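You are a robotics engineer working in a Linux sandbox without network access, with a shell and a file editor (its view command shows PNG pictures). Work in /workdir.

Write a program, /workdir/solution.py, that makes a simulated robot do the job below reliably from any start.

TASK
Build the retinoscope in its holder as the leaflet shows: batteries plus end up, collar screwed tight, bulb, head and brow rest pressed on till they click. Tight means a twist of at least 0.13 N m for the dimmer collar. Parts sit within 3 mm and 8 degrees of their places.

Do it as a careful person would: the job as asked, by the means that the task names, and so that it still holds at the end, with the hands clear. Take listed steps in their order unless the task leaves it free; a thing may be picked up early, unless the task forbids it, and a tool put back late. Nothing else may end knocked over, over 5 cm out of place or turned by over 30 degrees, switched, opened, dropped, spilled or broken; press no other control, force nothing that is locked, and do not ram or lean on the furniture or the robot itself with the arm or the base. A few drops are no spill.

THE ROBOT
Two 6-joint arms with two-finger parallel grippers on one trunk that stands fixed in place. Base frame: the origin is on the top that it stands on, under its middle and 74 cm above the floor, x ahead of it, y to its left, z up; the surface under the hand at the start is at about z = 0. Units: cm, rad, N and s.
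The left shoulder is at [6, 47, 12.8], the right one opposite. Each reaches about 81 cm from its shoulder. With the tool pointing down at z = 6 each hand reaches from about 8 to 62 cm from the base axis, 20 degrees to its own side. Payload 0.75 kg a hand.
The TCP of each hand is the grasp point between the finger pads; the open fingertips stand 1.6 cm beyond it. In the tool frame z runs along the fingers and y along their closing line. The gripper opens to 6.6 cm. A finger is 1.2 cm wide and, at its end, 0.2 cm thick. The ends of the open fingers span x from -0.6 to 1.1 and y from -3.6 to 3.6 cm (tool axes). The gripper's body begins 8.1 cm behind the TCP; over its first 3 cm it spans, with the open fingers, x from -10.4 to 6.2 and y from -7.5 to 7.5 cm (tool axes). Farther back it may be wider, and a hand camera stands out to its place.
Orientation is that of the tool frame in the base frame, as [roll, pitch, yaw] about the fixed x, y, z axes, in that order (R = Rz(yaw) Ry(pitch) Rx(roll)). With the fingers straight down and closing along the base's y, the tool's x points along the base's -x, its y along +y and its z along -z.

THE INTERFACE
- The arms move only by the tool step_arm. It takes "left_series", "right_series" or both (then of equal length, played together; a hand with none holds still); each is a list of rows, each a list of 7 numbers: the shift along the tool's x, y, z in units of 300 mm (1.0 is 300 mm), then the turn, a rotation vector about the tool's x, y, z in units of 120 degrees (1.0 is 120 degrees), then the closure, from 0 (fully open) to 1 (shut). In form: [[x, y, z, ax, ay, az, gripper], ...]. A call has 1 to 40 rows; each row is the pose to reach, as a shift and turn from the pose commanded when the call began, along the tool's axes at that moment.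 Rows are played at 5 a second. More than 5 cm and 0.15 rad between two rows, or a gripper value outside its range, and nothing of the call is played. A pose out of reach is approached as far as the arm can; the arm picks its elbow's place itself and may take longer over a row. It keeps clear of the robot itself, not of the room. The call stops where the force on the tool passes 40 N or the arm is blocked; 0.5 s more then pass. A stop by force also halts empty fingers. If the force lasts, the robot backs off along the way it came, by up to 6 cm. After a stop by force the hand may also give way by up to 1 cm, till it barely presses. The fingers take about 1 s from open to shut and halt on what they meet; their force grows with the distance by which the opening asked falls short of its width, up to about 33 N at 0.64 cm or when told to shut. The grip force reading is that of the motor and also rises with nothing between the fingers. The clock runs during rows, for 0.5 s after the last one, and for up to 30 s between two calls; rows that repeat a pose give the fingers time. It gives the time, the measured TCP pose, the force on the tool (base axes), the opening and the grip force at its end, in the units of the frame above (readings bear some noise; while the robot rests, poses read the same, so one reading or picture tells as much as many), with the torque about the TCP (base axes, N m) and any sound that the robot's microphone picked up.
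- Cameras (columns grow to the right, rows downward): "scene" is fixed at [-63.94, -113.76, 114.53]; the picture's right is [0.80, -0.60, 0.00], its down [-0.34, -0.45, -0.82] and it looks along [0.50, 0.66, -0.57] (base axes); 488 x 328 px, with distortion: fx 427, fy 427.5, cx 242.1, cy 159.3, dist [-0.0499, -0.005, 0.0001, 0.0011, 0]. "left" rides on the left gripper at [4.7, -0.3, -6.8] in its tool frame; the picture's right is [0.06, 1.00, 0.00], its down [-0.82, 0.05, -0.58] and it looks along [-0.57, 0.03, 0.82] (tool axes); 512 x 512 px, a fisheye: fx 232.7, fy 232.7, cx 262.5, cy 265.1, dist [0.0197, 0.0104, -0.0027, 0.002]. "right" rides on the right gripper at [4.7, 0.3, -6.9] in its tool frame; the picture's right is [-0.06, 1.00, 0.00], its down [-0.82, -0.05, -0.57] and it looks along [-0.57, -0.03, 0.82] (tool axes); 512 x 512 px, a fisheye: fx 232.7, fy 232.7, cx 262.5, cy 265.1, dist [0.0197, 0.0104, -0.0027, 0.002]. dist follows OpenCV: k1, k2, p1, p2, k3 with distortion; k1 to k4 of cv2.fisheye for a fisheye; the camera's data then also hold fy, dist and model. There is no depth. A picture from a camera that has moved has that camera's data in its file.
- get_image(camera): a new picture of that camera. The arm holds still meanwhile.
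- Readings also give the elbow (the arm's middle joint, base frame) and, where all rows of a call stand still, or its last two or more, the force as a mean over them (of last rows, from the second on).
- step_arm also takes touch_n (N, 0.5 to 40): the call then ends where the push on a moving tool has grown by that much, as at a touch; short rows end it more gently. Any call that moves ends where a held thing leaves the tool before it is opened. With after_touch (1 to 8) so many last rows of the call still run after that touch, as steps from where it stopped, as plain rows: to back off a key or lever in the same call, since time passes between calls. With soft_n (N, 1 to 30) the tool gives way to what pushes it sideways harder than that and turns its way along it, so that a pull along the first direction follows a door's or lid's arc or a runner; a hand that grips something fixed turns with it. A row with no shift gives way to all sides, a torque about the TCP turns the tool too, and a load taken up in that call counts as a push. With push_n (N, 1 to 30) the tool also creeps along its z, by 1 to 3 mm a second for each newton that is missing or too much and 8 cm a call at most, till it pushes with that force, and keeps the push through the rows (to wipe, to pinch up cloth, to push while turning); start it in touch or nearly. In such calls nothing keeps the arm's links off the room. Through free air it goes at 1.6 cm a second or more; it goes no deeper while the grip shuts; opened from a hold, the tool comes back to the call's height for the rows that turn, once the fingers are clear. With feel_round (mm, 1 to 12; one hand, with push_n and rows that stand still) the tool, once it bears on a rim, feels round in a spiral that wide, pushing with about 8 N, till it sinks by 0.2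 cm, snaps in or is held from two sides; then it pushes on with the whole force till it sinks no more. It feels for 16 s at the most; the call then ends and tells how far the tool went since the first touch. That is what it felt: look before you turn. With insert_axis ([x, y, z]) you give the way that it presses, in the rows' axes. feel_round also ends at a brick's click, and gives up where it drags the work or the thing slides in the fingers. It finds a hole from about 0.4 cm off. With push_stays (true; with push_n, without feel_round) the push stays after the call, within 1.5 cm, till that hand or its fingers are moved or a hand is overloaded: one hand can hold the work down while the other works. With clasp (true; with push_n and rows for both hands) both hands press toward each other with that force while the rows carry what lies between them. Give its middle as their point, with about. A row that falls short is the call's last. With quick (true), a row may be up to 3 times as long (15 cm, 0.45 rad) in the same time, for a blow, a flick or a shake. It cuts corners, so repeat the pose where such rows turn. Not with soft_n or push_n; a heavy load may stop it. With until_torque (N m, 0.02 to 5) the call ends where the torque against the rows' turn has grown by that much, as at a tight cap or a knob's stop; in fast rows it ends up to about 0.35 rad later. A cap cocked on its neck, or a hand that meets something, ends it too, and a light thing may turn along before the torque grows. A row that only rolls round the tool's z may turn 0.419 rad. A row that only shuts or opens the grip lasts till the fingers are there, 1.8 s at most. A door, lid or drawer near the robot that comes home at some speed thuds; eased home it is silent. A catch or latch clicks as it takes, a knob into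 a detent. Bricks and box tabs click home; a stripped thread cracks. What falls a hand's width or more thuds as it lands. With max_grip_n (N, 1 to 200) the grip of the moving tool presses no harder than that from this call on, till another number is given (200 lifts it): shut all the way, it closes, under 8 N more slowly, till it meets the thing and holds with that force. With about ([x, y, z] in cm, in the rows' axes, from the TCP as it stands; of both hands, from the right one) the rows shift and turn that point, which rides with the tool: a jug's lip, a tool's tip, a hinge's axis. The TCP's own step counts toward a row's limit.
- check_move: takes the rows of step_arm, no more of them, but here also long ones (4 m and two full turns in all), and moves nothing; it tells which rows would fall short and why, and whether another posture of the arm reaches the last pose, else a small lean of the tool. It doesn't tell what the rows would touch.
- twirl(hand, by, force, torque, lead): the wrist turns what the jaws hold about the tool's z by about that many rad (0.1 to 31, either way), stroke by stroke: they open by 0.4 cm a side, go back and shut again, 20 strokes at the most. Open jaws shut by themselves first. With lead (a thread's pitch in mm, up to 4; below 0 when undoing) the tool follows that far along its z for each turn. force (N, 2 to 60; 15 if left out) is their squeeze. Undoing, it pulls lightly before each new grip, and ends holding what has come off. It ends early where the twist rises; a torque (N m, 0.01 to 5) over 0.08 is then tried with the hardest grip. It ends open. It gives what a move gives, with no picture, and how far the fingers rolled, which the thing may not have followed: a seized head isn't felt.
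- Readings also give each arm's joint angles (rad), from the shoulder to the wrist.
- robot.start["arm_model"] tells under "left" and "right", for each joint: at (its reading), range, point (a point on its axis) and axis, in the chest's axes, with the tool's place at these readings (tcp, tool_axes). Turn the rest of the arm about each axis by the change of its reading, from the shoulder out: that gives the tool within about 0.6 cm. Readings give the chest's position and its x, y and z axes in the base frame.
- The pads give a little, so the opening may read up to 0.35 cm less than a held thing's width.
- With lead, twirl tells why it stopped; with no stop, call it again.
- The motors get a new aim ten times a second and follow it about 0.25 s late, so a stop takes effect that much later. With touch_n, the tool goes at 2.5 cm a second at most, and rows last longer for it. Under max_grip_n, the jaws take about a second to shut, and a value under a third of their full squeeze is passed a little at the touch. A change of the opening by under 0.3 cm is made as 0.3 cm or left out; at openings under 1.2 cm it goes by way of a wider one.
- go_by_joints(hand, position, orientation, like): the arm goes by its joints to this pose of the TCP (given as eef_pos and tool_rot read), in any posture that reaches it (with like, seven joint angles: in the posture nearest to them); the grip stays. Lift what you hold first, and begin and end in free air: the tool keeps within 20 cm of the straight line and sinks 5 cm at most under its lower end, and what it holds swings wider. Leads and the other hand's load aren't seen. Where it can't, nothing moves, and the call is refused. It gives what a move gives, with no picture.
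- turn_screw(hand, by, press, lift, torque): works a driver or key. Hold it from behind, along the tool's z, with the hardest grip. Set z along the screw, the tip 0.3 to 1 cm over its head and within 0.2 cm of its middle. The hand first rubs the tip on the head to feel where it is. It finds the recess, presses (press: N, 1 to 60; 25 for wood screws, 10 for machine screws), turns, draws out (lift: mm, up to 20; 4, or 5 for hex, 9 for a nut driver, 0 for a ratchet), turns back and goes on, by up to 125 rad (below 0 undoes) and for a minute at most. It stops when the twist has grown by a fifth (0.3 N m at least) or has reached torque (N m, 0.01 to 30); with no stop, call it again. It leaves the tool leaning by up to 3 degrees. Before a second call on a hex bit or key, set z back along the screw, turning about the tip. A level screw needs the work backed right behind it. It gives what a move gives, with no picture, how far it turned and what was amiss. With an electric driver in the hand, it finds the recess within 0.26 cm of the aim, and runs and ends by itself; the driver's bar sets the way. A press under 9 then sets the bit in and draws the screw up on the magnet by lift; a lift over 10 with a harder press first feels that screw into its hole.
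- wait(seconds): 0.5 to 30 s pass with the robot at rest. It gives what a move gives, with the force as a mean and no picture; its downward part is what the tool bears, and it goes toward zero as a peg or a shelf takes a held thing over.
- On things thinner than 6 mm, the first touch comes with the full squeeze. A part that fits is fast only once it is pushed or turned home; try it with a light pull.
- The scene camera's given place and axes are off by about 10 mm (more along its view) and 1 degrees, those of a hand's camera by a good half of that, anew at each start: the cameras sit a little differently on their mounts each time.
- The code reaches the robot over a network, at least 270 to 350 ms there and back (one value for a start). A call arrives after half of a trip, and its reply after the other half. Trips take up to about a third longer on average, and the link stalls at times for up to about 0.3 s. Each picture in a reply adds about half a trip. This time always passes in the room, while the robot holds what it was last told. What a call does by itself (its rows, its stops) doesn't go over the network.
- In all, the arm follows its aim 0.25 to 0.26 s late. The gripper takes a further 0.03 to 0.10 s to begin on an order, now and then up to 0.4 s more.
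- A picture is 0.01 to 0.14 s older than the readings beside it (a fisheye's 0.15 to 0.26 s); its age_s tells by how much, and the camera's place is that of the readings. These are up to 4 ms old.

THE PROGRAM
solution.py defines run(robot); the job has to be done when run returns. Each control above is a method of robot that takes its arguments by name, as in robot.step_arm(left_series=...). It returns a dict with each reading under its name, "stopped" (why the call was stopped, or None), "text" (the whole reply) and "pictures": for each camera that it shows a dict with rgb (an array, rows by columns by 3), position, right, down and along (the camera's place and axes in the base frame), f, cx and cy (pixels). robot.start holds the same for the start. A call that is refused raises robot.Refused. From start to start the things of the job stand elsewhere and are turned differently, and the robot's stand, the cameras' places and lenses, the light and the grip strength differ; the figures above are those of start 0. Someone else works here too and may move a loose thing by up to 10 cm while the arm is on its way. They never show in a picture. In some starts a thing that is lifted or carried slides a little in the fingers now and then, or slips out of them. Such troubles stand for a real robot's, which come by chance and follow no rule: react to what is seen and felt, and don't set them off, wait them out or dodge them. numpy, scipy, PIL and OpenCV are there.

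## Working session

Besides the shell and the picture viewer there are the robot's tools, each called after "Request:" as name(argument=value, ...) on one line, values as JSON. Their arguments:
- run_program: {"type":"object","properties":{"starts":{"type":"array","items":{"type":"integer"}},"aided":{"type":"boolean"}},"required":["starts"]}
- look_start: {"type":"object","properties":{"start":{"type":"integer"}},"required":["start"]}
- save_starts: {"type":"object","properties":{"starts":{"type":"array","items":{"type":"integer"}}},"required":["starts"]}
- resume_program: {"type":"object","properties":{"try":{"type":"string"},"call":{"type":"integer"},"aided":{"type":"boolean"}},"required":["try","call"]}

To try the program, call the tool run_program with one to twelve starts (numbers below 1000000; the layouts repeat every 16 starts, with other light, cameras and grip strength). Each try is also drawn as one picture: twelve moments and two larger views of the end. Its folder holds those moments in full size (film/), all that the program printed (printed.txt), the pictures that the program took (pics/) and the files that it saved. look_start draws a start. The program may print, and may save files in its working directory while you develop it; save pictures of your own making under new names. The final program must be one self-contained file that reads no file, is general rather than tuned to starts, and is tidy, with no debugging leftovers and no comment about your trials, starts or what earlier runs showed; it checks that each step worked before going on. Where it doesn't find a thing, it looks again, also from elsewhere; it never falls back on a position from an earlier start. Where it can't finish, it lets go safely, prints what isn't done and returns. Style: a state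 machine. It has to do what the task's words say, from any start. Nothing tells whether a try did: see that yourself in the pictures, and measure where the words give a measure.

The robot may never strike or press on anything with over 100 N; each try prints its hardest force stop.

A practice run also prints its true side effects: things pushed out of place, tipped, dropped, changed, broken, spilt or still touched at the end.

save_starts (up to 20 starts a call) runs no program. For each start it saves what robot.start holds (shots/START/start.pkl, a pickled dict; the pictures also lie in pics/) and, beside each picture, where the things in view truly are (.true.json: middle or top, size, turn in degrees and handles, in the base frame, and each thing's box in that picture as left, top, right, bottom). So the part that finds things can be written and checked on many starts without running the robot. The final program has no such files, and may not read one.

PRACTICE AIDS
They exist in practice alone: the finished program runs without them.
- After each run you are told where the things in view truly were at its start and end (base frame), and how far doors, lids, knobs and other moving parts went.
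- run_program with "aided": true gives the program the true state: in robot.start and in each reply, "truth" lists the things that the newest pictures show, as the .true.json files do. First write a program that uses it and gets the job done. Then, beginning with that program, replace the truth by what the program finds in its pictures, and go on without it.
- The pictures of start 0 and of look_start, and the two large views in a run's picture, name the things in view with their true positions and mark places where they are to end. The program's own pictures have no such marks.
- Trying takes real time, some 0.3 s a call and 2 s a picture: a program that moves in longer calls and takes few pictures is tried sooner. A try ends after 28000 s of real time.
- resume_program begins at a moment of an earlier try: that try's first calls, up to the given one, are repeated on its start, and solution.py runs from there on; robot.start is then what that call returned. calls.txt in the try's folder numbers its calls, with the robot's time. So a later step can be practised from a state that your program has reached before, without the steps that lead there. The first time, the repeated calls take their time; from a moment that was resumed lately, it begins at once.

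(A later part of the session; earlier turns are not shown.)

```bash
cd /workdir && cat src/a_head.py src/b_shapes.py src/c_sight.py
```

```text
import itertools

import numpy as np
import cv2
from scipy.spatial import ConvexHull
from scipy.spatial.transform import Rotation

EX, EY, EZ = np.eye(3)


# ---------------------------------------------------------------- geometry

def unit(v):
    v = np.asarray(v, float)
    return v / (np.linalg.norm(v, axis=-1, keepdims=True) + 1e-12)


def cross(a, b):
    return a[..., [1, 2, 0]] * b[..., [2, 0, 1]] - a[..., [2, 0, 1]] * b[..., [1, 2, 0]]


def turn(vector):
    return cv2.Rodrigues(np.array(vector, float))[0]


def turn_vector(R):
    return Rotation.from_matrix(R).as_rotvec()


def about(axis, degrees):
    return turn(unit(axis) * np.radians(degrees))


def angle(a, b):
    return np.degrees(np.arccos(np.clip(unit(a) @ unit(b), -1, 1)))


def heading_of(v):
    return np.degrees(np.arctan2(v[1], v[0]))


def wrap(degrees, period=360):
    return (degrees + period / 2) % period - period / 2


def swing(a, b):
    """The shortest rotation that takes direction a to direction b."""
    return about(cross(a, b) + 1e-9 * EX, angle(a, b))


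def pose(p=(0, 0, 0), R=np.eye(3)):
    T = np.eye(4)
    T[:3, :3], T[:3, 3] = R, p
    return T


def inv(T):
    return pose(-T[:3, :3].T @ T[:3, 3], T[:3, :3].T)


def carry(T, points):
    return np.asarray(points) @ T[:3, :3].T + T[:3, 3]


def shifted(T, d):
    return pose(T[:3, 3] + d, T[:3, :3])


def turned(T, R, point):
    """T turned by R about a point."""
    return pose(point + R @ (T[:3, 3] - point), R @ T[:3, :3])


def gap(A, B):
    """Distance (cm) and angle (degrees) between two poses."""
    return (np.linalg.norm(A[:3, 3] - B[:3, 3]),
            np.degrees(np.linalg.norm(turn_vector(A[:3, :3].T @ B[:3, :3]))))


def blend(A, B, s):
    w = turn_vector(A[:3, :3].T @ B[:3, :3])
    return pose(A[:3, 3] + s * (B[:3, 3] - A[:3, 3]), A[:3, :3] @ turn(s * w))


def tool_axes(heading, lean=0.0):
    """Fingers down, the camera looking toward heading, the fingers leaning that way."""
    return about(EZ, heading) @ about(EY, 180 - lean)


# ---------------------------------------------------------------- shapes

def circle(r, n=28):
    a = (np.arange(n) + 0.5) * 2 * np.pi / n
    return r * (1 + (np.pi / n) ** 2 / 3) * np.c_[np.cos(a), np.sin(a)]


def hexagon(flats):
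    a = np.radians(30 + 60 * np.arange(6))
    return flats / np.sqrt(3) * np.c_[np.cos(a), np.sin(a)]


def oblong(w, d, r=0.0, r_left=None):
    """A rectangle with rounded corners; those at -x may have a radius of their own."""
    points = []
    for k, (sx, sy) in enumerate(((1, 1), (-1, 1), (-1, -1), (1, -1))):
        c = r if sx > 0 or r_left is None else r_left
        a = np.radians(90 * k + np.linspace(0, 90, 5 if c else 1))
        points.append(np.c_[sx * (w / 2 - c) + c * np.cos(a), sy * (d / 2 - c) + c * np.sin(a)])
    return np.vstack(points)


def layer(outline, z):
    return np.c_[outline, np.full(len(outline), float(z))]


def prism(outline, z0, z1):
    return np.vstack([layer(outline, z0), layer(outline, z1)])


def disc(r, z0, z1):
    return prism(circle(r, 28 if r > 0.7 else 16), z0, z1)


class Solid:
    """A convex piece of a thing, with the paint of its faces and points along its edges."""

    def __init__(self, points, paint, top=None, spacing=0.3, exact=True):
        self.exact = exact
        hull = ConvexHull(points)
        self.corners, self.triangles = hull.points[hull.vertices], hull.points[hull.simplices]
        planes, face = np.unique(hull.equations.round(5), axis=0, return_inverse=True)
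        self.normals, self.offsets, self.faces = planes[:, :3], -planes[:, 3], face
        self.paints = np.array([PAINT[top if top and n[2] > 0.95 else paint] for n in self.normals])
        self.middle = self.corners.mean(0)
        self.radius = np.linalg.norm(self.corners - self.middle, axis=1).max()
        edges = []
        for i, (corners, others) in enumerate(zip(hull.simplices, hull.neighbors)):
            for k, j in enumerate(others):
                if i < j and self.normals[face[i]] @ self.normals[face[j]] < 0.9999:
                    a, b = hull.points[np.delete(corners, k)]
                    length = np.linalg.norm(b - a)
                    n = max(1, round(length / spacing))
                    edges += [np.r_[a + (b - a) * (m + 0.5) / n, unit(b - a), length / n, face[i], face[j]]
                              for m in range(n) if length > 0.04]
        edges = np.array(edges)
        self.points, self.tangents, self.lengths = edges[:, :3], edges[:, 3:6], edges[:, 6]
        self.sides = edges[:, 7:].astype(int)
        self.painted = self.paints[self.sides[:, 0]] != self.paints[self.sides[:, 1]]

    def outline(self, eye):
        """Which edge points can show as edges from eye."""
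        front = (self.normals @ eye > self.offsets)[self.sides]
        return (front[:, 0] != front[:, 1]) | (front[:, 0] & self.painted)

    def cast(self, eye, rays):
        """The rays that hit, how far along, and the paint there."""
        to = self.middle - eye
        near = np.flatnonzero((rays @ to) ** 2 > to @ to - self.radius ** 2)
        rate = rays[near] @ self.normals.T
        t = (self.offsets - self.normals @ eye) / np.where(abs(rate) < 1e-9, 1e-9, rate)
        entry = np.where(rate <= -1e-9, t, -np.inf)
        face, t_in = entry.argmax(1), entry.max(1)
        hit = (t_in < np.where(rate > -1e-9, t, np.inf).min(1)) & (t_in > 0)
        return near[hit], t_in[hit], self.paints[face[hit]]

    def distance(self, points):
        """About how far the points lie outside."""
        return (points @ self.normals.T - self.offsets).max(-1)

    def skin(self, spacing):
        """Points all over the surface."""
        n = int(3 * self.radius / spacing) + 2
        shares = np.array([(i, j, n - i - j) for i in range(n + 1) for j in range(n + 1 - i)]) / n
        points = np.vstack([self.corners, (shares @ self.triangles).reshape(-1, 3)])
        return np.vstack([self.corners, points[np.unique(np.round(points / spacing), axis=0, return_index=True)[1]]])


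class Body:
    """A rigid thing: its solids and where it is believed to be."""

    def __init__(self, kind, T=None, solids=None):
        self.kind, self.T = kind, T
        self.solids = SHAPES[kind] if solids is None else solids
        self.corners = np.vstack([s.corners for s in self.solids])
        self.middle = (self.corners.min(0) + self.corners.max(0)) / 2
        self.radius = np.linalg.norm(self.corners - self.middle, axis=1).max()

    @property
    def centre(self):
        return carry(self.T, self.middle)

    @property
    def axis(self):
        return self.T[:3, 2]

    def distance(self, points, within=3.0):
        """How far the points lie outside, as far as that is less than within."""
        distance = np.full(len(points), float(within))
        near = np.flatnonzero(((points - self.centre) ** 2).sum(1) < (self.radius + within) ** 2)
        local = carry(inv(self.T), points[near])
        for s in self.solids:
            close = ((local > s.corners.min(0) - within) & (local < s.corners.max(0) + within)).all(1)
            distance[near[close]] = np.minimum(distance[near[close]], s.distance(local[close]))
        return distance


# The span of each paint in log brightness, log red/green and log blue/green, against the table's colour.
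COLOURS = {
    'room': [(-3.0, 1.0), (-2.0, 2.0), (-2.0, 2.0)],
    'table': [(-0.9, 0.3), (-0.025, 0.015), (-0.02, 0.015)],
    'wood': [(-0.7, 0.45), (0.10, 0.2), (-0.33, -0.16)],
    'rim': [(-1.5, -0.4), (0.05, 0.2), (-0.38, -0.1)],
    'teal': [(-1.1, -0.2), (-0.4, -0.14), (0.10, 0.22)],
    'slate': [(-1.8, -0.7), (-0.5, -0.25), (0.13, 0.25)],
    'hole': [(-3.0, -1.1), (-0.35, 0.1), (-0.1, 0.3)],
    'chrome': [(-2.2, 0.7), (-0.02, 0.17), (-0.26, 0.08)],
    'green': [(-2.0, -0.1), (-0.9, -0.25), (-0.65, -0.15)],
    'yellow': [(-1.2, 0.3), (0.18, 0.42), (-1.4, -0.55)],
    'white': [(-0.5, 0.7), (0.02, 0.09), (-0.04, 0.04)],
    'blue': [(-2.0, 0.0), (-0.7, -0.15), (0.35, 0.85)],
    'red': [(-1.4, 0.0), (0.42, 1.2), (-0.25, 0.05)],
    'black': [(-2.7, -0.75), (-0.02, 0.09), (-0.08, 0.08)],
    'brass': [(-1.2, 0.35), (0.16, 0.42), (-1.1, -0.45)],
    'glass': [(-0.3, 0.4), (0.05, 0.15), (-0.25, -0.05)],
    'grey': [(-0.9, 0.25), (0.0, 0.04), (0.035, 0.09)],
    'steel': [(-0.9, 0.4), (0.01, 0.06), (-0.02, 0.05)],
    'hand': [(-3.0, -0.8), (-0.1, 0.15), (-0.15, 0.15)],
}
PAINT = {name: i for i, name in enumerate(COLOURS)}
SPANS = np.array(list(COLOURS.values()), np.float32)
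DARK = SPANS[:, 0, 1] < -0.6


def on_face(points, y, z):
    """Points made along z, set on the face that looks along y."""
    return np.c_[points[:, 0], y + np.sign(y) * points[:, 2], z + points[:, 1]]


def at(points, x, y):
    return points + [x, y, 0]


def softened(w, d, r, r_left, z0, z1, bevel):
    return np.vstack([prism(oblong(w - 2 * inset, d - 2 * inset, r - inset, r_left - inset), z0 + rise, z1 - rise)
                      for inset, rise in bevel * np.array([(1, 0), (0.3, 0.3), (0, 1)])])


def seat_ring(r, x, y):
    return [Solid(at(disc(r + 0.29, 0.8, 1.15), x, y), 'steel'), Solid(at(disc(r, 1.15, 1.155), x, y), 'wood')]


SHAPES = {
    'holder': [Solid(prism(oblong(11.97, 10.97, 1.2), 0.05, 1.05), 'slate', 'teal', 0.5),
               Solid(disc(2.72, 1.05, 3.4), 'slate', 'teal'),
               Solid(prism(hexagon(3.27), 3.4, 3.405), 'hole')],
    'board': [Solid(prism(oblong(19, 19, 1.0), 0, 0.8), 'rim', 'wood', 0.6),
              *seat_ring(1.95, -6, 6), *seat_ring(1.4, 0, 0), *seat_ring(1.4, 6, 0),
              Solid(at(disc(0.8, 0.8, 1.6), -6, 0), 'steel'), Solid(at(disc(0.73, 0.8, 1.7), -6, -6), 'steel'),
              Solid(at(disc(0.55, 0.8, 2.8), 6, 6), 'steel'),
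              Solid(at(prism(oblong(1.6, 1.0), 0.8, 1.4), 5.5, -6), 'steel')],
    'handle': [Solid(prism(hexagon(3.18), 0, 2.1), 'chrome', spacing=0.15), Solid(disc(1.6, 2.1, 9.8), 'chrome'),
               Solid(disc(1.55, 9.8, 10.8), 'chrome'), Solid(disc(1.38, 10.8, 10.805), 'hole')],
    'battery': [Solid(disc(1.3, 0.06, 3.4), 'green'), Solid(disc(1.29, 3.4, 4.8), 'yellow', 'white'),
                Solid(disc(1.25, 0, 0.06), 'white'), Solid(disc(0.3, 4.8, 5.0), 'white')],
    'collar': [Solid(disc(1.92, 0, 0.9), 'black'), Solid(disc(1.92, 0.9, 1.2), 'red'),
               Solid(np.vstack([disc(1.6, 1.2, 1.3), layer(circle(0.85), 1.45)]), 'chrome'),
               Solid(disc(0.85, 1.45, 3.0), 'chrome'), Solid(disc(1.6, -0.005, 0), 'red', exact=False)],
    'bulb': [Solid(disc(0.33, 0, 1.0), 'brass'), Solid(disc(0.58, 1.0, 2.4), 'brass'),
             Solid(np.vstack([disc(0.35, 2.4, 2.9), layer(circle(0.17, 16), 3.2)]), 'glass')],
    'sleeve': [Solid(disc(1.4, 0, 3.0), 'blue'), Solid(disc(1.0, 3.0, 3.005), 'hole'), Solid(disc(1.0, -0.005, 0), 'hole')],
    'head': [Solid(disc(0.89, 0, 1.45), 'chrome'), Solid(disc(1.22, 1.45, 2.5), 'black'),
             Solid(prism(oblong(3.0, 2.36, 0.6), 2.5, 6.1), 'black'),
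             Solid(prism(oblong(2.8, 2.18, 0.6), 6.1, 6.8), 'black'), Solid(prism(oblong(1.2, 0.6), 6.8, 6.805), 'hole'),
             Solid(on_face(disc(0.5, 0, 0.05), 1.2, 4.9), 'chrome'),
             Solid(on_face(disc(1.0, 0, 0.1), -1.2, 4.9), 'chrome')],
    'brow rest': [Solid(prism(oblong(1.1, 0.55), 0, 0.6), 'steel'),
                  Solid(softened(4.38, 1.41, 0.69, 0.36, 0.6, 1.8, 0.22), 'grey')],
}


def block(x, y, z):
    return np.array([[a, b, c] for a in x for b in y for c in z], float)


# In the tool frame; a finger's y counts from its pad.
FINGER_TIP = np.vstack([block((-0.17, 0.89), (0, 0.02), (1.6,)), block((-1.52, 1.82), (0.28, 1.97), (-3,))])
FINGER_ROOT = np.vstack([FINGER_TIP[4:], block((-2.3, 2.4), (0.35, 2.8), (-4.8,)), block((-2.3, 2.4), (0.35, 3.0), (-8.1,))])
FINGERS = {side: [Solid(FINGER_TIP * [1, side, 1], 'hand', spacing=0.15), Solid(FINGER_ROOT * [1, side, 1], 'hand', exact=False)]
           for side in (1, -1)}
PALM = [Solid(block((-2.4, 2.4), (-7.5, 7.5), (-11.5, -8.1)), 'hand'),
        Solid(block((-3.2, 3.2), (-3.6, 3.6), (-23.0, -11.5)), 'hand'),
        Solid(np.vstack([block((-10.4, -6.5), (-2.3, 2.3), (-13.0, -10.3)), block((-8.2,), (-2.3, 2.3), (-8.6,)),
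                         block((-3.0,), (-2.3, 2.3), (-14.5, -12.0))]), 'hand')]
LENS_BLOCK = Solid(block((2.4, 6.2), (-1.2, 1.2), (-9.5, -6.8)), 'hand')
SHAPES['mast'] = [Solid(disc(4.5, 0, 5.0), 'hand'),
                  Solid(np.vstack([layer(circle(3.5, 12), 5.0), layer(circle(3.5, 12), 11.0)]), 'hand'),
                  Solid(np.vstack([layer(circle(1.8, 12), 10.0), at(layer(circle(1.8, 12), 60.0), -18, 0)]), 'hand')]
SHAPES['leaflet'] = [Solid(np.vstack([block((39.5, 70), (0,), (0,)), block((34.5, 70), (y,), (0,)), block((57, 70), (0,), (27,)),
                                      block((52, 70), (y,), (27,))]), 'room', spacing=9) for y in (-28, 28)]


# ---------------------------------------------------------------- sight

GAMMA = 2.2


def tones(rgb):
    logs = np.log(np.maximum(rgb, 0) + 12)
    return np.stack([np.log((rgb.mean(-1) + 12) / 162), logs[..., 0] - logs[..., 1], logs[..., 2] - logs[..., 1]], -1)


def match(tone, spans, slack):
    """From 0 to 1, how well tones lie within a paint's spans."""
    beyond = np.maximum(np.maximum(spans[..., 0] - tone, tone - spans[..., 1]), 0) / np.float32(slack)
    return np.exp(-0.5 * (beyond * beyond).sum(-1))


class View:
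    """A picture of a hand's fisheye and the pose T of that camera."""

    def __init__(self, picture):
        self.picture = picture
        self.f = np.array([picture['f'], picture['fy']], float)
        self.c = np.array([picture['cx'], picture['cy']], float)
        self.k = np.array(picture['dist'], float)
        axes = Rotation.from_matrix(np.array([picture['right'], picture['down'], picture['along']]).T)
        self.read = pose(picture['position'], axes.as_matrix())
        self.T = self.read.copy()
        self.rgb = cv2.GaussianBlur(picture['rgb'].astype(np.float32) ** GAMMA, (0, 0), 0.7) ** (1 / GAMMA)
        self.angles = np.linspace(0, 1.7, 1000)
        self.radii = self.bend(self.angles)
        self.blockers = []
        self.balance()

    def balance(self):
        """Scale the colours so that the table is a middle grey."""
        spots = np.mgrid[0:40:0.7, -38:38:0.7, 0:1].reshape(3, -1).T
        pixels = self.project(spots)
        colours = self.sample(self.rgb, pixels[self.inside(pixels)][None])[0]
        tone = tones(colours)
        plain = (tone[:, 0] > -0.9) & (abs(tone[:, 1] + 0.05) < 0.1) & (abs(tone[:, 2]) < 0.085)
        if plain.sum() > 30:
            self.rgb *= 150 / np.median(colours[plain], axis=0)

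    def bend(self, a):
        b = a * a
        return a * (1 + b * (self.k[0] + b * (self.k[1] + b * (self.k[2] + b * self.k[3]))))

    def lens(self, X):
        r = np.hypot(X[..., 0], X[..., 1]) + 1e-9
        return self.c + self.f * X[..., :2] * (self.bend(np.minimum(np.arctan2(r, X[..., 2]), 1.7)) / r)[..., None]

    def project(self, points):
        return self.lens((points - self.T[:3, 3]) @ self.T[:3, :3])

    def rays(self, pixels):
        m = (pixels - self.c) / self.f
        r = np.linalg.norm(m, axis=-1) + 1e-9
        a = np.interp(r, self.radii, self.angles)
        return np.concatenate([m * (np.sin(a) / r)[..., None], np.cos(a)[..., None]], -1) @ self.T[:3, :3].T

    @property
    def centre(self):
        return self.T[:3, 3]

    def faces(self, body):
        to = body.centre - self.centre
        return to @ self.T[:3, 2] > 0.4 * np.linalg.norm(to) - body.radius

    def inside(self, pixels, margin=6):
        size = np.array(self.rgb.shape[1::-1])
        return ((pixels > margin) & (pixels < size - 1 - margin)).all(-1) & \
            (np.linalg.norm(pixels - size / 2, axis=-1) < 0.5 * size[0] - margin)

    def sample(self, image, pixels):
        grid = pixels.astype(np.float32).reshape(-1, pixels.shape[-2], 2)
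        return cv2.remap(image, grid, None, cv2.INTER_LINEAR, borderMode=cv2.BORDER_REPLICATE).reshape(
            pixels.shape[:-1] + image.shape[2:])

    def cast(self, rays, bodies):
        """Depth, paint and the index of the body that each ray meets first."""
        eye = self.T[:3, 3]
        depth = eye[2] / np.maximum(-rays[:, 2], 1e-6)
        spot = eye + rays * depth[:, None]
        paint = np.where((spot[:, 0] > -4) & (spot[:, 0] < 42) & (abs(spot[:, 1]) < 38), PAINT['table'], PAINT['room'])
        owner = np.full(len(rays), -1)
        for i, body in enumerate(bodies):
            to = body.centre - eye
            near = np.flatnonzero((rays @ to) ** 2 > to @ to - body.radius ** 2)
            if len(near):
                local_eye, local = carry(inv(body.T), eye), rays[near] @ body.T[:3, :3]
                for solid in body.solids:
                    hit, t, colour = solid.cast(local_eye, local)
                    front = t < depth[near[hit]] + 0.5 * (owner[near[hit]] < 0) * t
                    hit = near[hit[front]]
                    depth[hit], paint[hit], owner[hit] = t[front], colour[front], i
        return depth, paint, owner


class Edges:
    """The edges of one body that a view should show, and where it does show them."""

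    def __init__(self, view, body, scene):
        self.view, self.body = view, body
        eye = view.T[:3, 3]
        local_eye = carry(inv(body.T), eye)
        picks = [(s, s.outline(local_eye) & s.exact) for s in body.solids]
        points, tangents, lengths = (np.concatenate([getattr(s, name)[keep] for s, keep in picks])
                                     for name in ('points', 'tangents', 'lengths'))
        pixels = view.project(carry(body.T, points))
        along = (view.project(carry(body.T, points + 0.01 * tangents)) - pixels) * 100
        normals = unit(along)[:, ::-1] * [1, -1]
        keep = view.inside(pixels)
        points, pixels, normals = points[keep], pixels[keep], normals[keep]
        weights = np.minimum(np.linalg.norm(along, axis=1) * lengths / 5, 1.5)[keep]
        rays = view.rays(pixels + np.array([0, -1.0, 1.0, -3.5, 3.5])[:, None, None] * normals)
        depth, paint, owner = (a.reshape(5, -1) for a in view.cast(rays.reshape(-1, 3), scene))
        distance = np.linalg.norm(carry(body.T, points) - eye, axis=1)
        keep = (depth[0] > distance - 0.08) | (owner[0] < 0)
        keep &= (paint[1] != paint[2]) & (owner[1:3] == scene.index(body)).any(0)
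        if body.kind != 'finger':
            keep &= ((paint != PAINT['hand']) | (depth > distance + 0.5) & ~DARK[paint[1:3]].all(0)).all(0)
        self.points, self.pixels, self.normals = points[keep], pixels[keep], normals[keep]
        self.paints, self.weights = paint[1:3, keep], weights[keep]
        self.own = owner[1:3, keep] == scene.index(body)
        self.found = self.trust = None

    def profiles(self, reach):
        """Offsets along the normals, and how well each looks like the edge that is wanted."""
        offsets = np.arange(-reach - 3, reach + 3.1, 0.5)
        line = self.pixels[:, None] + offsets[None, :, None] * self.normals[:, None]
        side = self.normals[:, None, ::-1] * [1.2, -1.2]
        colours = sum(self.view.sample(self.view.rgb, line + k * side) for k in (-1, 0, 1)) / 3
        light = (colours / 150) ** GAMMA
        slope = np.linalg.norm(light[:, 7:-5] - light[:, 5:-7], axis=-1)
        contrast = np.linalg.norm(colours[:, 7:-5] - colours[:, 5:-7], axis=-1)
        tone, look = tones(colours), 1.0
        for paints, own, part in zip(self.paints, self.own, (tone[:, 1:-11], tone[:, 11:-1])):
            floor = np.where(own, 0.05, 0.3)[:, None]
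            look = look * (floor + (1 - floor) * match(part, SPANS[paints][:, None], (0.3, 0.08, 0.09)))
        return offsets[6:-6], slope, look * contrast / (contrast + 12)

    def search(self, reach, slide=False):
        """Pick the best edge on each normal; with slide, first shift them all together."""
        if not len(self.points):
            self.found, self.trust = self.pixels, self.weights
            return
        offsets, slope, strength = self.profiles(reach)
        expected, spread = np.zeros(len(slope)), reach / 2
        if slide:
            shifts = np.mgrid[-reach:reach + 1, -reach:reach + 1].reshape(2, -1).T
            shifts = shifts[np.linalg.norm(shifts, axis=1) <= reach]
            index = np.round((shifts @ self.normals.T + reach) * 2).astype(int)
            total = strength[np.arange(len(slope)), index] @ self.weights
            total *= 1 - 0.15 * (np.linalg.norm(shifts, axis=1) / reach) ** 2
            expected, spread = self.normals @ shifts[total.argmax()], max(2.0, reach / 4)
        peaks = (slope[:, 1:-1] >= slope[:, :-2]) & (slope[:, 1:-1] > slope[:, 2:])
        merit = peaks * strength[:, 1:-1] * np.exp(-0.5 * ((offsets[1:-1] - expected[:, None]) / spread) ** 2)
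        rows, best = np.arange(len(slope)), merit.argmax(1) + 1
        a, b, c = slope[rows, best - 1], slope[rows, best], slope[rows, best + 1]
        offset = offsets[best] + 0.25 * np.clip((c - a) / np.maximum(2 * b - a - c, 1e-6), -1, 1)
        self.found = self.pixels + offset[:, None] * self.normals
        self.trust = strength[rows, best] * (merit.max(1) > 0)

    def misses(self):
        return ((self.view.project(carry(self.body.T, self.points)) - self.found) * self.normals).sum(1)

    def linearise(self):
        """The points, their misses in pixels, and how these grow with a shift of the points."""
        world = carry(self.body.T, self.points)
        pixels = self.view.project(world + 1e-3 * np.eye(4, 3)[:, None])
        misses = ((pixels - self.found) * self.normals).sum(-1)
        return world, misses[3], (misses[:3] - misses[3]).T * 1e3

    def agreement(self):
        """The amount of edge that was found in place, and the amount that was looked for."""
        return (self.weights * self.trust * np.exp(-0.5 * (self.misses() / 0.9) ** 2)).sum(), self.weights.sum()


class Belief:
    """Unknowns that a fit may change, how uncertain they are, and how they move bodies and views."""

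    def __init__(self, doubt):
        self.doubt, self.firmness = doubt, np.linalg.inv(doubt)
        self.moved, self.links = np.zeros(len(doubt)), {}

    def link(self, things, point, basis):
        """The unknowns shift these things and turn them about point, as basis tells."""
        self.links.update({thing: (np.array(point, float), basis) for thing in things})
        return self

    def step(self, d):
        for thing, (point, basis) in self.links.items():
            motion = basis @ d
            thing.T = shifted(turned(thing.T, turn(motion[3:]), point), motion[:3])
            point += motion[:3]
        self.moved += d


def loose(things, shift, tilt, point=None):
    """The belief that these things may be off as one, by about so many cm and degrees."""
    spread = np.r_[np.broadcast_to(shift, 3), np.radians(np.broadcast_to(tilt, 3))]
    return Belief(np.diag(spread ** 2)).link(things, things[0].centre if point is None else point, np.eye(6))


def fit(views, bodies, scene, beliefs, reaches=(8, 4, 2)):
    """Change the beliefs till the bodies' edges lie on those in the views."""
    ends = np.cumsum([len(b.moved) for b in beliefs])
    slots = [slice(end - len(b.moved), end) for end, b in zip(ends, beliefs)]
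    pairs = []
    for view in views:
        for body in bodies + view.blockers:
            links = [(s, sign, *b.links[thing]) for s, b in zip(slots, beliefs) for thing, sign in ((body, 1), (view, -1))
                     if thing in b.links and not (body in b.links and view in b.links and b.links[body][1] is b.links[view][1])]
            if links and view.faces(body):
                pairs.append((view, body, links))
    for reach in reaches:
        groups = [(Edges(view, body, scene + view.blockers), links) for view, body, links in pairs]
        groups = [(g, links) for g, links in groups if len(g.points) > 2]
        for g, _ in groups:
            g.search(reach, slide=reach > 4)
        for tolerance in (reach, reach / 2, max(reach / 4, 0.7), max(reach / 5, 0.5)):
            H, pull = np.zeros((ends[-1], ends[-1])), np.zeros(ends[-1])
            for s, b in zip(slots, beliefs):
                H[s, s], pull[s] = b.firmness, b.firmness @ b.moved
            for g, links in groups:
                world, miss, slope = g.linearise()
                w = g.weights * g.trust / (1 + (miss / tolerance) ** 2) / (1 + tolerance ** 2 / 4)
                terms = [(s, sign * np.c_[slope, cross(world - point, slope)] @ basis) for s, sign, point, basis in links]
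                for s, J in terms:
                    pull[s] += J.T @ (w * miss)
                    for s2, J2 in terms:
                        H[s, s2] += J.T @ (w[:, None] * J2)
            doubt = np.linalg.inv(H)
            for s, b in zip(slots, beliefs):
                b.step(-doubt[s] @ pull)
                b.doubt = doubt[s, s]
    return [g for g, _ in groups]


def promise(view, body, scene, reach=3):
    """How much of the body's outline the view shows near its place, less a share of what it does not show."""
    edges = Edges(view, body, scene + view.blockers)
    if not len(edges.points):
        return 0.0
    offsets, _, strength = edges.profiles(reach)
    return ((strength * np.exp(-0.5 * (offsets / reach) ** 2)).max(1) - 0.2) @ edges.weights


def support(groups):
    """The amount of edge that a fit found in place, and its share of what was looked for."""
    found, wanted = np.sum([g.agreement() for g in groups] + [(0, 1e-6)], axis=0)
    return found, found / wanted


def fingers_at(T, width):
    return [Body('finger', T @ pose([0, side * width / 2, 0]), solids) for side, solids in FINGERS.items()]


def find_mount(pictures, widths, nominal):
    """Where a hand's camera truly sits in its tool frame, from the outlines of the fingertips."""
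    aloft, views, tries = pose([500, 0, 100]), [View(p) for p in pictures], []
    for x, y, z in np.vstack([np.zeros(3), block((-0.7, 0.7), (-0.3, 0.3), (-0.8, 0.8))]):
        for view, width in zip(views, widths):
            view.T, view.blockers = aloft @ shifted(nominal, [x, y, z]), fingers_at(aloft, width)
        groups = fit(views, [], [], [loose(views, 0.7, 0.45)], (24, 12, 6, 4, 3, 2))
        tries.append((support(groups)[0], inv(aloft) @ views[0].T))
    return max(tries, key=lambda t: t[0])[1]
```

```bash
cd /workdir && cat src/ca_find.py
```

```text
# ---------------------------------------------------------------- finding things

# How a thing can rest, as turns about its x and y.
RESTS = {'board': [(0, 0)], 'holder': [(0, 0)], 'handle': [(0, 0), (0, 90), (180, 0)],
         'battery': [(0, 0), (90, 0), (180, 0)], 'sleeve': [(0, 0), (90, 0)],
         'collar': [(0, 0), (120, 0), (180, 0)], 'bulb': [(0, 0), (90, 0)],
         'head': [(0, 0), (92, 0), (-90, 0), (0, 90), (0, -90), (180, 0)], 'brow rest': [(0, 0), (90, 0), (-90, 0), (180, 0)]}
FOLDS = {'handle': 6, 'head': 1, 'brow rest': 1, 'board': 1, 'holder': 1}
TELLING = np.float32([0.65 if name == 'chrome' else 1 for name in COLOURS])[:, None]
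GRID = 0.5
SPOTS = np.mgrid[-5:38:GRID, -38:38:GRID].transpose(1, 2, 0)


def spread(poses, points):
    return points @ np.swapaxes(poses[..., :3, :3], -1, -2) + poses[..., None, :3, 3]


def attitudes(kind):
    return [about(EX, rx) @ about(EY, ry) for rx, ry in RESTS[kind]]


def twins(kind, T, steps=24):
    """The poses in which the part looks as it does at T."""
    count = FOLDS.get(kind, steps)
    poses = [T @ pose(R=about(EZ, 360 * k / count)) for k in range(count)]
    return np.array(poses + [P @ pose([0, 0, 3], about(EX, 180)) for P in poses if kind == 'sleeve'])


def marks_of(scene):
    return [b for b in scene if b.kind in ('board', 'holder')]


def floor_at(points, marks):
    """The height of the table, the board or the holder's plate under the points."""
    floor = np.zeros(points.shape[:-1])
    for mark in marks:
        size = mark.solids[0].corners.max(0)
        over = (abs(carry(inv(mark.T), points)[..., :2]) < size[:2]).all(-1)
        floor = np.where(over, np.maximum(floor, size[2]), floor)
    return floor


def clearance(kind, poses, marks):
    """How far a thing at these poses is above what lies under it."""
    corners = spread(poses, Body(kind).corners[::2])
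    return (corners[..., 2] - floor_at(corners, marks)).min(-1)


def laid_flat(kind, T, marks):
    """The pose next to T in which the thing rests flat on what is under it, if there is one."""
    ups = [P[2] for R in attitudes(kind) for P in twins(kind, pose(R=R), 72)[:, :3, :3]]
    up = T[:3, :3] @ max(ups, key=lambda u: u @ T[2, :3])
    level = turned(T, swing(up, EZ), Body(kind, T).centre)
    height = clearance(kind, level, marks)
    return shifted(level, -height * EZ) if angle(up, EZ) < 9 and abs(height) < 0.4 else None


class Evidence:
    """At half size: what a view shows beyond the known scene, and which paints would explain it."""

    def __init__(self, view, scene):
        self.view, self.size = view, len(view.rgb) // 2
        pixels = 2.0 * np.mgrid[:self.size, :self.size].T + 0.5
        tone = tones(view.sample(view.rgb, pixels)).reshape(-1, 3)
        self.matches = np.array([match(tone, span, (0.15, 0.025, 0.03)) for span in SPANS])
        self.rays = view.rays(pixels).reshape(-1, 3)
        palm = Body('palm', view.tool, PALM[:1])
        self.depth, self.paint, _ = view.cast(self.rays, scene + view.blockers + [palm])
        hand = ((self.paint == PAINT['hand']) | ~view.inside(pixels, 10).ravel()).astype(np.uint8)
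        self.depth[cv2.dilate(hand.reshape(self.size, -1), np.ones((7, 7), np.uint8)).ravel() > 0] = 0
        self.weigh()

    def add(self, body):
        depth, paint, owner = self.view.cast(self.rays, [body])
        front = (owner == 0) & (depth < self.depth + 0.3)
        self.depth[front], self.paint[front] = depth[front], paint[front]
        self.weigh()

    def weigh(self):
        every = np.arange(len(self.paint))
        steps = (0, 1, -1, self.size, -self.size)
        explained = np.max([self.matches[np.roll(self.paint, k), every] for k in steps], axis=0)
        self.gains = TELLING * self.matches - explained

    def lookup(self, points):
        """The pixel that shows each point, and whether nothing known hides it."""
        u, v = np.moveaxis(np.clip(self.view.project(points) / 2 + 0.25, 0, self.size - 1).astype(int), -1, 0)
        pixel = v * self.size + u
        return pixel, np.linalg.norm(points - self.view.centre, axis=-1) < self.depth[pixel] + 0.5


class Search:
    """Looks for one kind of thing in the evidence of several views."""

    def __init__(self, kind, evidence, scene):
        self.kind, self.evidence, self.scene = kind, evidence, scene
        self.marks = marks_of(scene)
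        self.body, self.flat = Body(kind, pose()), kind in ('board', 'holder')
        self.rng = np.random.default_rng(1)
        triangles = np.concatenate([s.triangles for s in self.body.solids])
        normals = np.concatenate([s.normals[s.faces] for s in self.body.solids])
        paints = np.concatenate([s.paints[s.faces] for s in self.body.solids])
        areas = np.linalg.norm(cross(triangles[:, 1] - triangles[:, 0], triangles[:, 2] - triangles[:, 0]), axis=1) / 2
        picks = self.rng.permutation(np.searchsorted(np.cumsum(areas), (np.arange(900) + 0.5) / 900 * areas.sum()))
        points = (self.rng.dirichlet(np.ones(3), 900)[:, :, None] * triangles[picks]).sum(1)
        outer = self.body.distance(points + 0.002 * normals[picks]) > 0
        self.points, self.normals, self.paints = points[outer], normals[picks][outer], paints[picks][outer]
        self.area = areas.sum() * outer.mean()

    def scores(self, poses, count=900):
        """The gain in explained pixels for each pose, and how many pixels it would cover."""
        points, normals, paints = self.points[:count], self.normals[:count], self.paints[:count]
        world, turned_normals = spread(poses, points), normals @ np.swapaxes(poses[:, :3, :3], 1, 2)
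        total = np.zeros((2, len(poses)))
        for e in self.evidence:
            to = e.view.centre - world
            facing = np.einsum('...i,...i', to, turned_normals)
            row, column = np.nonzero(facing > 0)
            pixel, seen = e.lookup(world[row, column])
            size = seen * facing[row, column] / np.maximum(np.linalg.norm(to[row, column], axis=-1), 12) ** 3
            total += [np.bincount(row, w, len(poses)) for w in (size * e.gains[paints[column], pixel], size)]
        return total * self.area / len(points) * self.evidence[0].view.f[0] ** 2

    def votes(self):
        """For each spot of the table, how much the air above it looks like this thing."""
        size = np.ptp(self.body.corners, axis=0)
        heights = [1.0] if self.flat else np.arange(0.4 * size.min(), min(size.max(), 6) + 0.8, 0.8)
        points = np.array([np.dstack([SPOTS, np.full(SPOTS.shape[:2], z)]) for z in heights])
        total, count = 0.0, 0.7
        for e in self.evidence:
            pixel, seen = e.lookup(points)
            total, count = total + seen * e.gains[np.unique(self.paints)].max(0)[pixel], count + seen
        blur = 0.25 * np.median(size) / GRID
        return np.max([cv2.GaussianBlur(level, (0, 0), blur) for level in total / count], axis=0)

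    def settle(self, rotations, middles):
        """Poses with these rotations and middles, kept from sinking into the floor or floating far above it."""
        poses = np.tile(np.eye(4), (len(rotations), 1, 1))
        poses[:, :3, :3], poses[:, :3, 3] = rotations, middles - rotations @ self.body.middle
        height = clearance(self.kind, poses, [] if self.flat else self.marks)
        poses[:, 2, 3] += (0 if self.flat else np.clip(height, -0.1, 0.5)) - height
        return poses

    def climb(self, poses, rounds, count, tilt=0.1):
        """Move each pose to a better one nearby, by random steps that get smaller."""
        for scale in np.geomspace(1, 0.2, rounds):
            noise = scale * self.rng.normal(size=(len(poses), 12, 6))
            noise[:, 0] = 0
            noise[:, 1:] *= self.rng.random((len(poses), 11, 6)) < 0.6
            turns = Rotation.from_rotvec((noise[..., 3:] * [tilt * (not self.flat), tilt * (not self.flat), 0.2]).reshape(-1, 3)).as_matrix()
            middles = spread(poses, self.body.middle[None]) + noise[..., :3] * (0.25 + 0.08 * self.body.radius)
            tries = self.settle(turns @ np.repeat(poses[:, :3, :3], 12, 0), middles.reshape(-1, 3))
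            gains = self.scores(tries, count)[0].reshape(-1, 12)
            poses = tries[12 * np.arange(len(poses)) + gains.argmax(1)]
        return poses

    def distinct(self, poses, limit, count):
        """The best poses, without near copies."""
        chosen = []
        for T in poses[np.argsort(-self.scores(poses, count)[0])]:
            if all(not self.alike(T, other) for other in chosen):
                chosen.append(T)
                if len(chosen) == limit:
                    break
        return np.array(chosen)

    def alike(self, A, B):
        columns = [0, 2] if FOLDS.get(self.kind) == 1 else [2]
        return (np.linalg.norm(carry(A, self.body.middle) - carry(B, self.body.middle)) < 0.3 * self.body.radius
                and (A[:3, columns] * B[:3, columns]).sum(0).min() > 0.94)

    def rough(self, near=None, radius=14.0):
        """For a few places, best first, the pose that the colours speak for most."""
        votes = self.votes()
        if near is not None:
            votes[np.linalg.norm(SPOTS - near[:2], axis=-1) > radius] = -1
        for _ in range(4):
            odds = np.exp((votes - votes.max()) / 0.1).ravel()
            spots = SPOTS.reshape(-1, 2)[self.rng.choice(len(odds), 1200, p=odds / odds.sum())]
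            rests = np.array(attitudes(self.kind))[self.rng.integers(len(RESTS[self.kind]), size=len(spots))]
            yaws = Rotation.from_rotvec(self.rng.uniform(0, 2 * np.pi, (len(spots), 1)) * EZ).as_matrix()
            poses = self.settle(yaws @ rests, np.c_[spots, np.full(len(spots), -9.0)])
            poses = self.climb(self.distinct(poses, 20, 70), 5, 120)
            T = self.distinct(self.climb(self.distinct(poses, 6, 300), 6, 350), 1, 900)[0]
            yield T
            votes[np.linalg.norm(SPOTS - carry(T, self.body.middle)[:2], axis=-1) < min(self.body.radius, 3)] = -1

    def rivals(self, T):
        """Poses at the place of T in each way of resting, and those that differ from them in details only."""
        middle, poses = carry(T, self.body.middle), [T]
        for R in attitudes(self.kind):
            yaws = range(0, 360, 20) if abs(R[2, 2]) < 0.9 or self.kind in FOLDS else [0]
            tries = self.settle(np.array([about(EZ, yaw) @ R for yaw in yaws]), middle * [1, 1, -1])
            poses += list(self.climb(self.distinct(tries, 2, 200), 5, 200, tilt=0.03))
        gains = self.scores(np.array(poses))[0]
        poses = self.distinct(np.array(poses)[gains >= gains.max() - 0.45 * abs(gains.max())], 7, 900)
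        flips = {'head': [about(EZ, 180)], 'brow rest': [about(EZ, 180)], 'handle': [about(EY, 180)], 'bulb': [about(EY, 180)]}
        poses = list(poses) + [turned(poses[0], poses[0][:3, :3] @ R @ poses[0][:3, :3].T, carry(poses[0], self.body.middle))
                               for R in flips.get(self.kind, [])]
        return self.distinct(np.array(poses), 9, 900)

    def sharpen(self, T):
        """Fit the edges from T on; where the thing then lies flat, lay it exactly so."""
        body, views = Body(self.kind, T), [e.view for e in self.evidence]
        views = sorted(views, key=lambda v: -Edges(v, body, self.scene + [body] + v.blockers).weights.sum())[:4]
        scene = self.scene + [body]
        groups = fit(views, [body], scene, [loose([body], 0.35, 7)], (6, 3, 2))
        level = laid_flat(self.kind, body.T, self.marks)
        if level is not None:
            free, body.T = body.T, level
            flat = fit(views, [body], scene, [loose([body], (0.2, 0.2, 0.04), (0.1, 0.1, 5))], (4, 3, 2))
            found, body.T, level = support(flat)[0], free, body.T
            if found > 0.93 * support(groups)[0]:
                groups, body.T = flat, level
        gain, pixels = self.scores(body.T[None])[:, 0]
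        body.found, body.share = support(groups)
        body.fill, body.merit = gain / (pixels + 50), body.found * body.share + gain / 100
        if self.kind == 'handle':
            body.merit += 0.15 * turn_foot(body, views, scene)
            if abs(body.axis[2]) < 0.04:
                body.T = body.T @ pose(R=about(EZ, heading_of(body.T[2])))
        return body

    def best(self, near=None):
        self.tried = []
        for place in self.rough(near):
            self.tried += [self.sharpen(T) for T in self.rivals(place)]
            best = max(self.tried, key=lambda b: b.merit)
            if best.share > 0.36 and best.fill > 0.15:
                break
        return best


class Patch:
    """The pixels of a view around the brow rest, to be compared with a shaded drawing of it."""

    def __init__(self, view, part, scene):
        scale = view.f[0] / np.linalg.norm(part.centre - view.centre)
        grid = np.mgrid[-3.6 * scale:3.6 * scale:0.5, -3.6 * scale:3.6 * scale:0.5].T + view.project(part.centre)
        self.view, self.shape, self.rays = view, grid.shape[:2], view.rays(grid).reshape(-1, 3)
        self.depth, self.paint, _ = view.cast(self.rays, scene + view.blockers)
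        around = Body('around', part.T, [Solid(softened(5.4, 2.9, 1.0, 1.0, -0.25, 2.65, 0.9), 'grey', spacing=9)])
        self.keep = (view.inside(grid) & (view.cast(self.rays, [around])[2] == 0).reshape(self.shape))[::2, ::2]
        self.seen = view.sample(view.rgb, grid)[::2, ::2][self.keep] + 5.0

    def misses(self, part):
        """What is left of each pixel's colour, once the light on each surface is chosen to fit."""
        depth, paint, owner = self.view.cast(self.rays, [part])
        own = (owner == 0) & (depth < self.depth + 0.1)
        points = self.view.centre + self.rays * np.where(own, depth, np.minimum(self.depth, 99))[:, None]
        normals = unit(cross(*np.gradient(points.reshape(*self.shape, 3), axis=(0, 1)))).reshape(-1, 3)
        local = abs(carry(inv(part.T), points) - [0, 0, 1.2])
        shade = np.exp(-np.linalg.norm(np.maximum(local - [1.9, 0.4, 0.4], 0), axis=1))[:, None]
        albedo = own * np.where(paint == PAINT['steel'], 1.3, 1)
        terms = [albedo[:, None] * np.c_[own, normals, normals[:, 2:] ** [2, 3]]]
        ground = np.c_[shade ** [0, 1, 3], shade * unit(points - part.centre)[:, :2]]
        terms += [(~own & (self.paint == k))[:, None] * ground for k in np.unique(self.paint)]
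        terms = cv2.GaussianBlur(np.float32(np.hstack(terms)).reshape(*self.shape, -1), (0, 0), 2.8)[::2, ::2][self.keep]
        weighted = terms * (150 / self.seen.mean(1, keepdims=True)) ** GAMMA
        light = np.linalg.solve(weighted.T @ terms + 0.01 * np.eye(terms.shape[1]), weighted.T @ (self.seen / 150) ** GAMMA)
        return (150 * np.maximum(terms @ light, 0) ** (1 / GAMMA) - self.seen) / 20


def find_tab(part, views, scene):
    """Of the eight poses of the brow rest with nearly one outline, take the one whose drawing is most like the views."""
    patches, steps = [Patch(view, part, scene) for view in views], np.diag([0.04] * 3 + [0.03] * 3)

    def misses(T):
        return np.vstack([patch.misses(Body(part.kind, T)) for patch in patches])

    def moved(T, d):
        return shifted(turned(T, turn(d[3:]), carry(T, 1.2 * EZ)), d[:3])

    def polished(T):
        miss = misses(T)
        weight = (1 + (miss ** 2).sum(1, keepdims=True)) ** -0.5
        J = np.array([((misses(moved(T, d)) - miss) * weight).ravel() for d in steps])
        return moved(T, -1.5 * steps @ np.linalg.solve(J @ J.T + np.eye(6), J @ (miss * weight).ravel()))

    def cost(T):
        return np.log1p((misses(T) ** 2).sum(1)).sum() + 1500 * max(-clearance(part.kind, T, marks_of(scene)) - 0.15, 0)

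    poses = [part.T @ turned(pose(), about(EZ, z) @ about(EX, x), 1.2 * EZ) for z in (0, 180) for x in (0, 90, 180, 270)]
    for count in (8, 6, 4, 2):
        poses = sorted(map(polished, poses[:count]), key=cost)
    flat = laid_flat(part.kind, poses[0], marks_of(scene))
    part.T = poses[0] if flat is None else flat


def turn_foot(handle, views, scene):
    """Turn the handle about its axis till the edges of its six-sided foot match the views; tells how clear that is."""
    foot, start, yaws = handle.solids[0], handle.T, np.arange(-30, 30, 2.0)
    ledge = (foot.points[:, 2] > 2.09) * np.where(np.hypot(*foot.points[:, :2].T) > 1.68, 1, -1)
    totals = np.zeros(len(yaws))
    for (k, yaw), view in itertools.product(enumerate(yaws), views):
        handle.T = start @ pose(R=about(EZ, yaw))
        front = (foot.normals @ carry(inv(handle.T), view.centre) > foot.offsets)[foot.sides].any(1)
        points = carry(handle.T, foot.points)
        pixels = view.project(points)
        along = view.project(carry(handle.T, foot.points + foot.tangents * foot.lengths[:, None])) - pixels
        depth, _, owner = view.cast(view.rays(pixels), scene + view.blockers)
        seen = front & view.inside(pixels) & ((depth > np.linalg.norm(points - view.centre, axis=1) - 0.08) | (owner < 0))
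        sides = view.sample(view.rgb, pixels + np.array([-0.9, 0.9])[:, None, None] * unit(along)[:, ::-1] * [1, -1])
        contrast = np.linalg.norm(sides[0] - sides[1], axis=1)
        totals[k] += (seen * (1 + ledge) * np.linalg.norm(along, axis=1)) @ (contrast / (contrast + 15) - 0.3)
    totals = (np.roll(totals, 1) + 2 * totals + np.roll(totals, -1)) / 4
    before, best, after = totals[np.arange(-1, 2) + totals.argmax() - len(yaws) * (totals.argmax() > 0)]
    handle.T = start @ pose(R=about(EZ, yaws[totals.argmax()] + (after - before) / (2 * best - before - after + 1e-9)))
    return best - np.median(totals)


def label_side(holder, views):
    """How much brighter the holder's plate is along its front, where the label belongs, than along its back."""
    strip = np.mgrid[-3:3:0.1, 3.7:4.8:0.1, 1.05:1.06].reshape(3, -1).T
    total = 0.0
    for view in views:
        light = []
        for side in (-1, 1):
            points = carry(holder.T, strip * [1, side, 1])
            pixels = view.project(points)
            seen = view.inside(pixels) & (view.cast(view.rays(pixels), [holder] + view.blockers)[1] == PAINT['teal'])
            if seen.mean() > 0.6:
                grey = view.sample(view.rgb, pixels[seen][None])[0].min(-1)
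                light.append(np.log(np.percentile(grey, 90) / np.percentile(grey, 20)))
        total += np.clip(light[0] - light[1], -0.5, 0.5) if len(light) == 2 else 0
    return total
```

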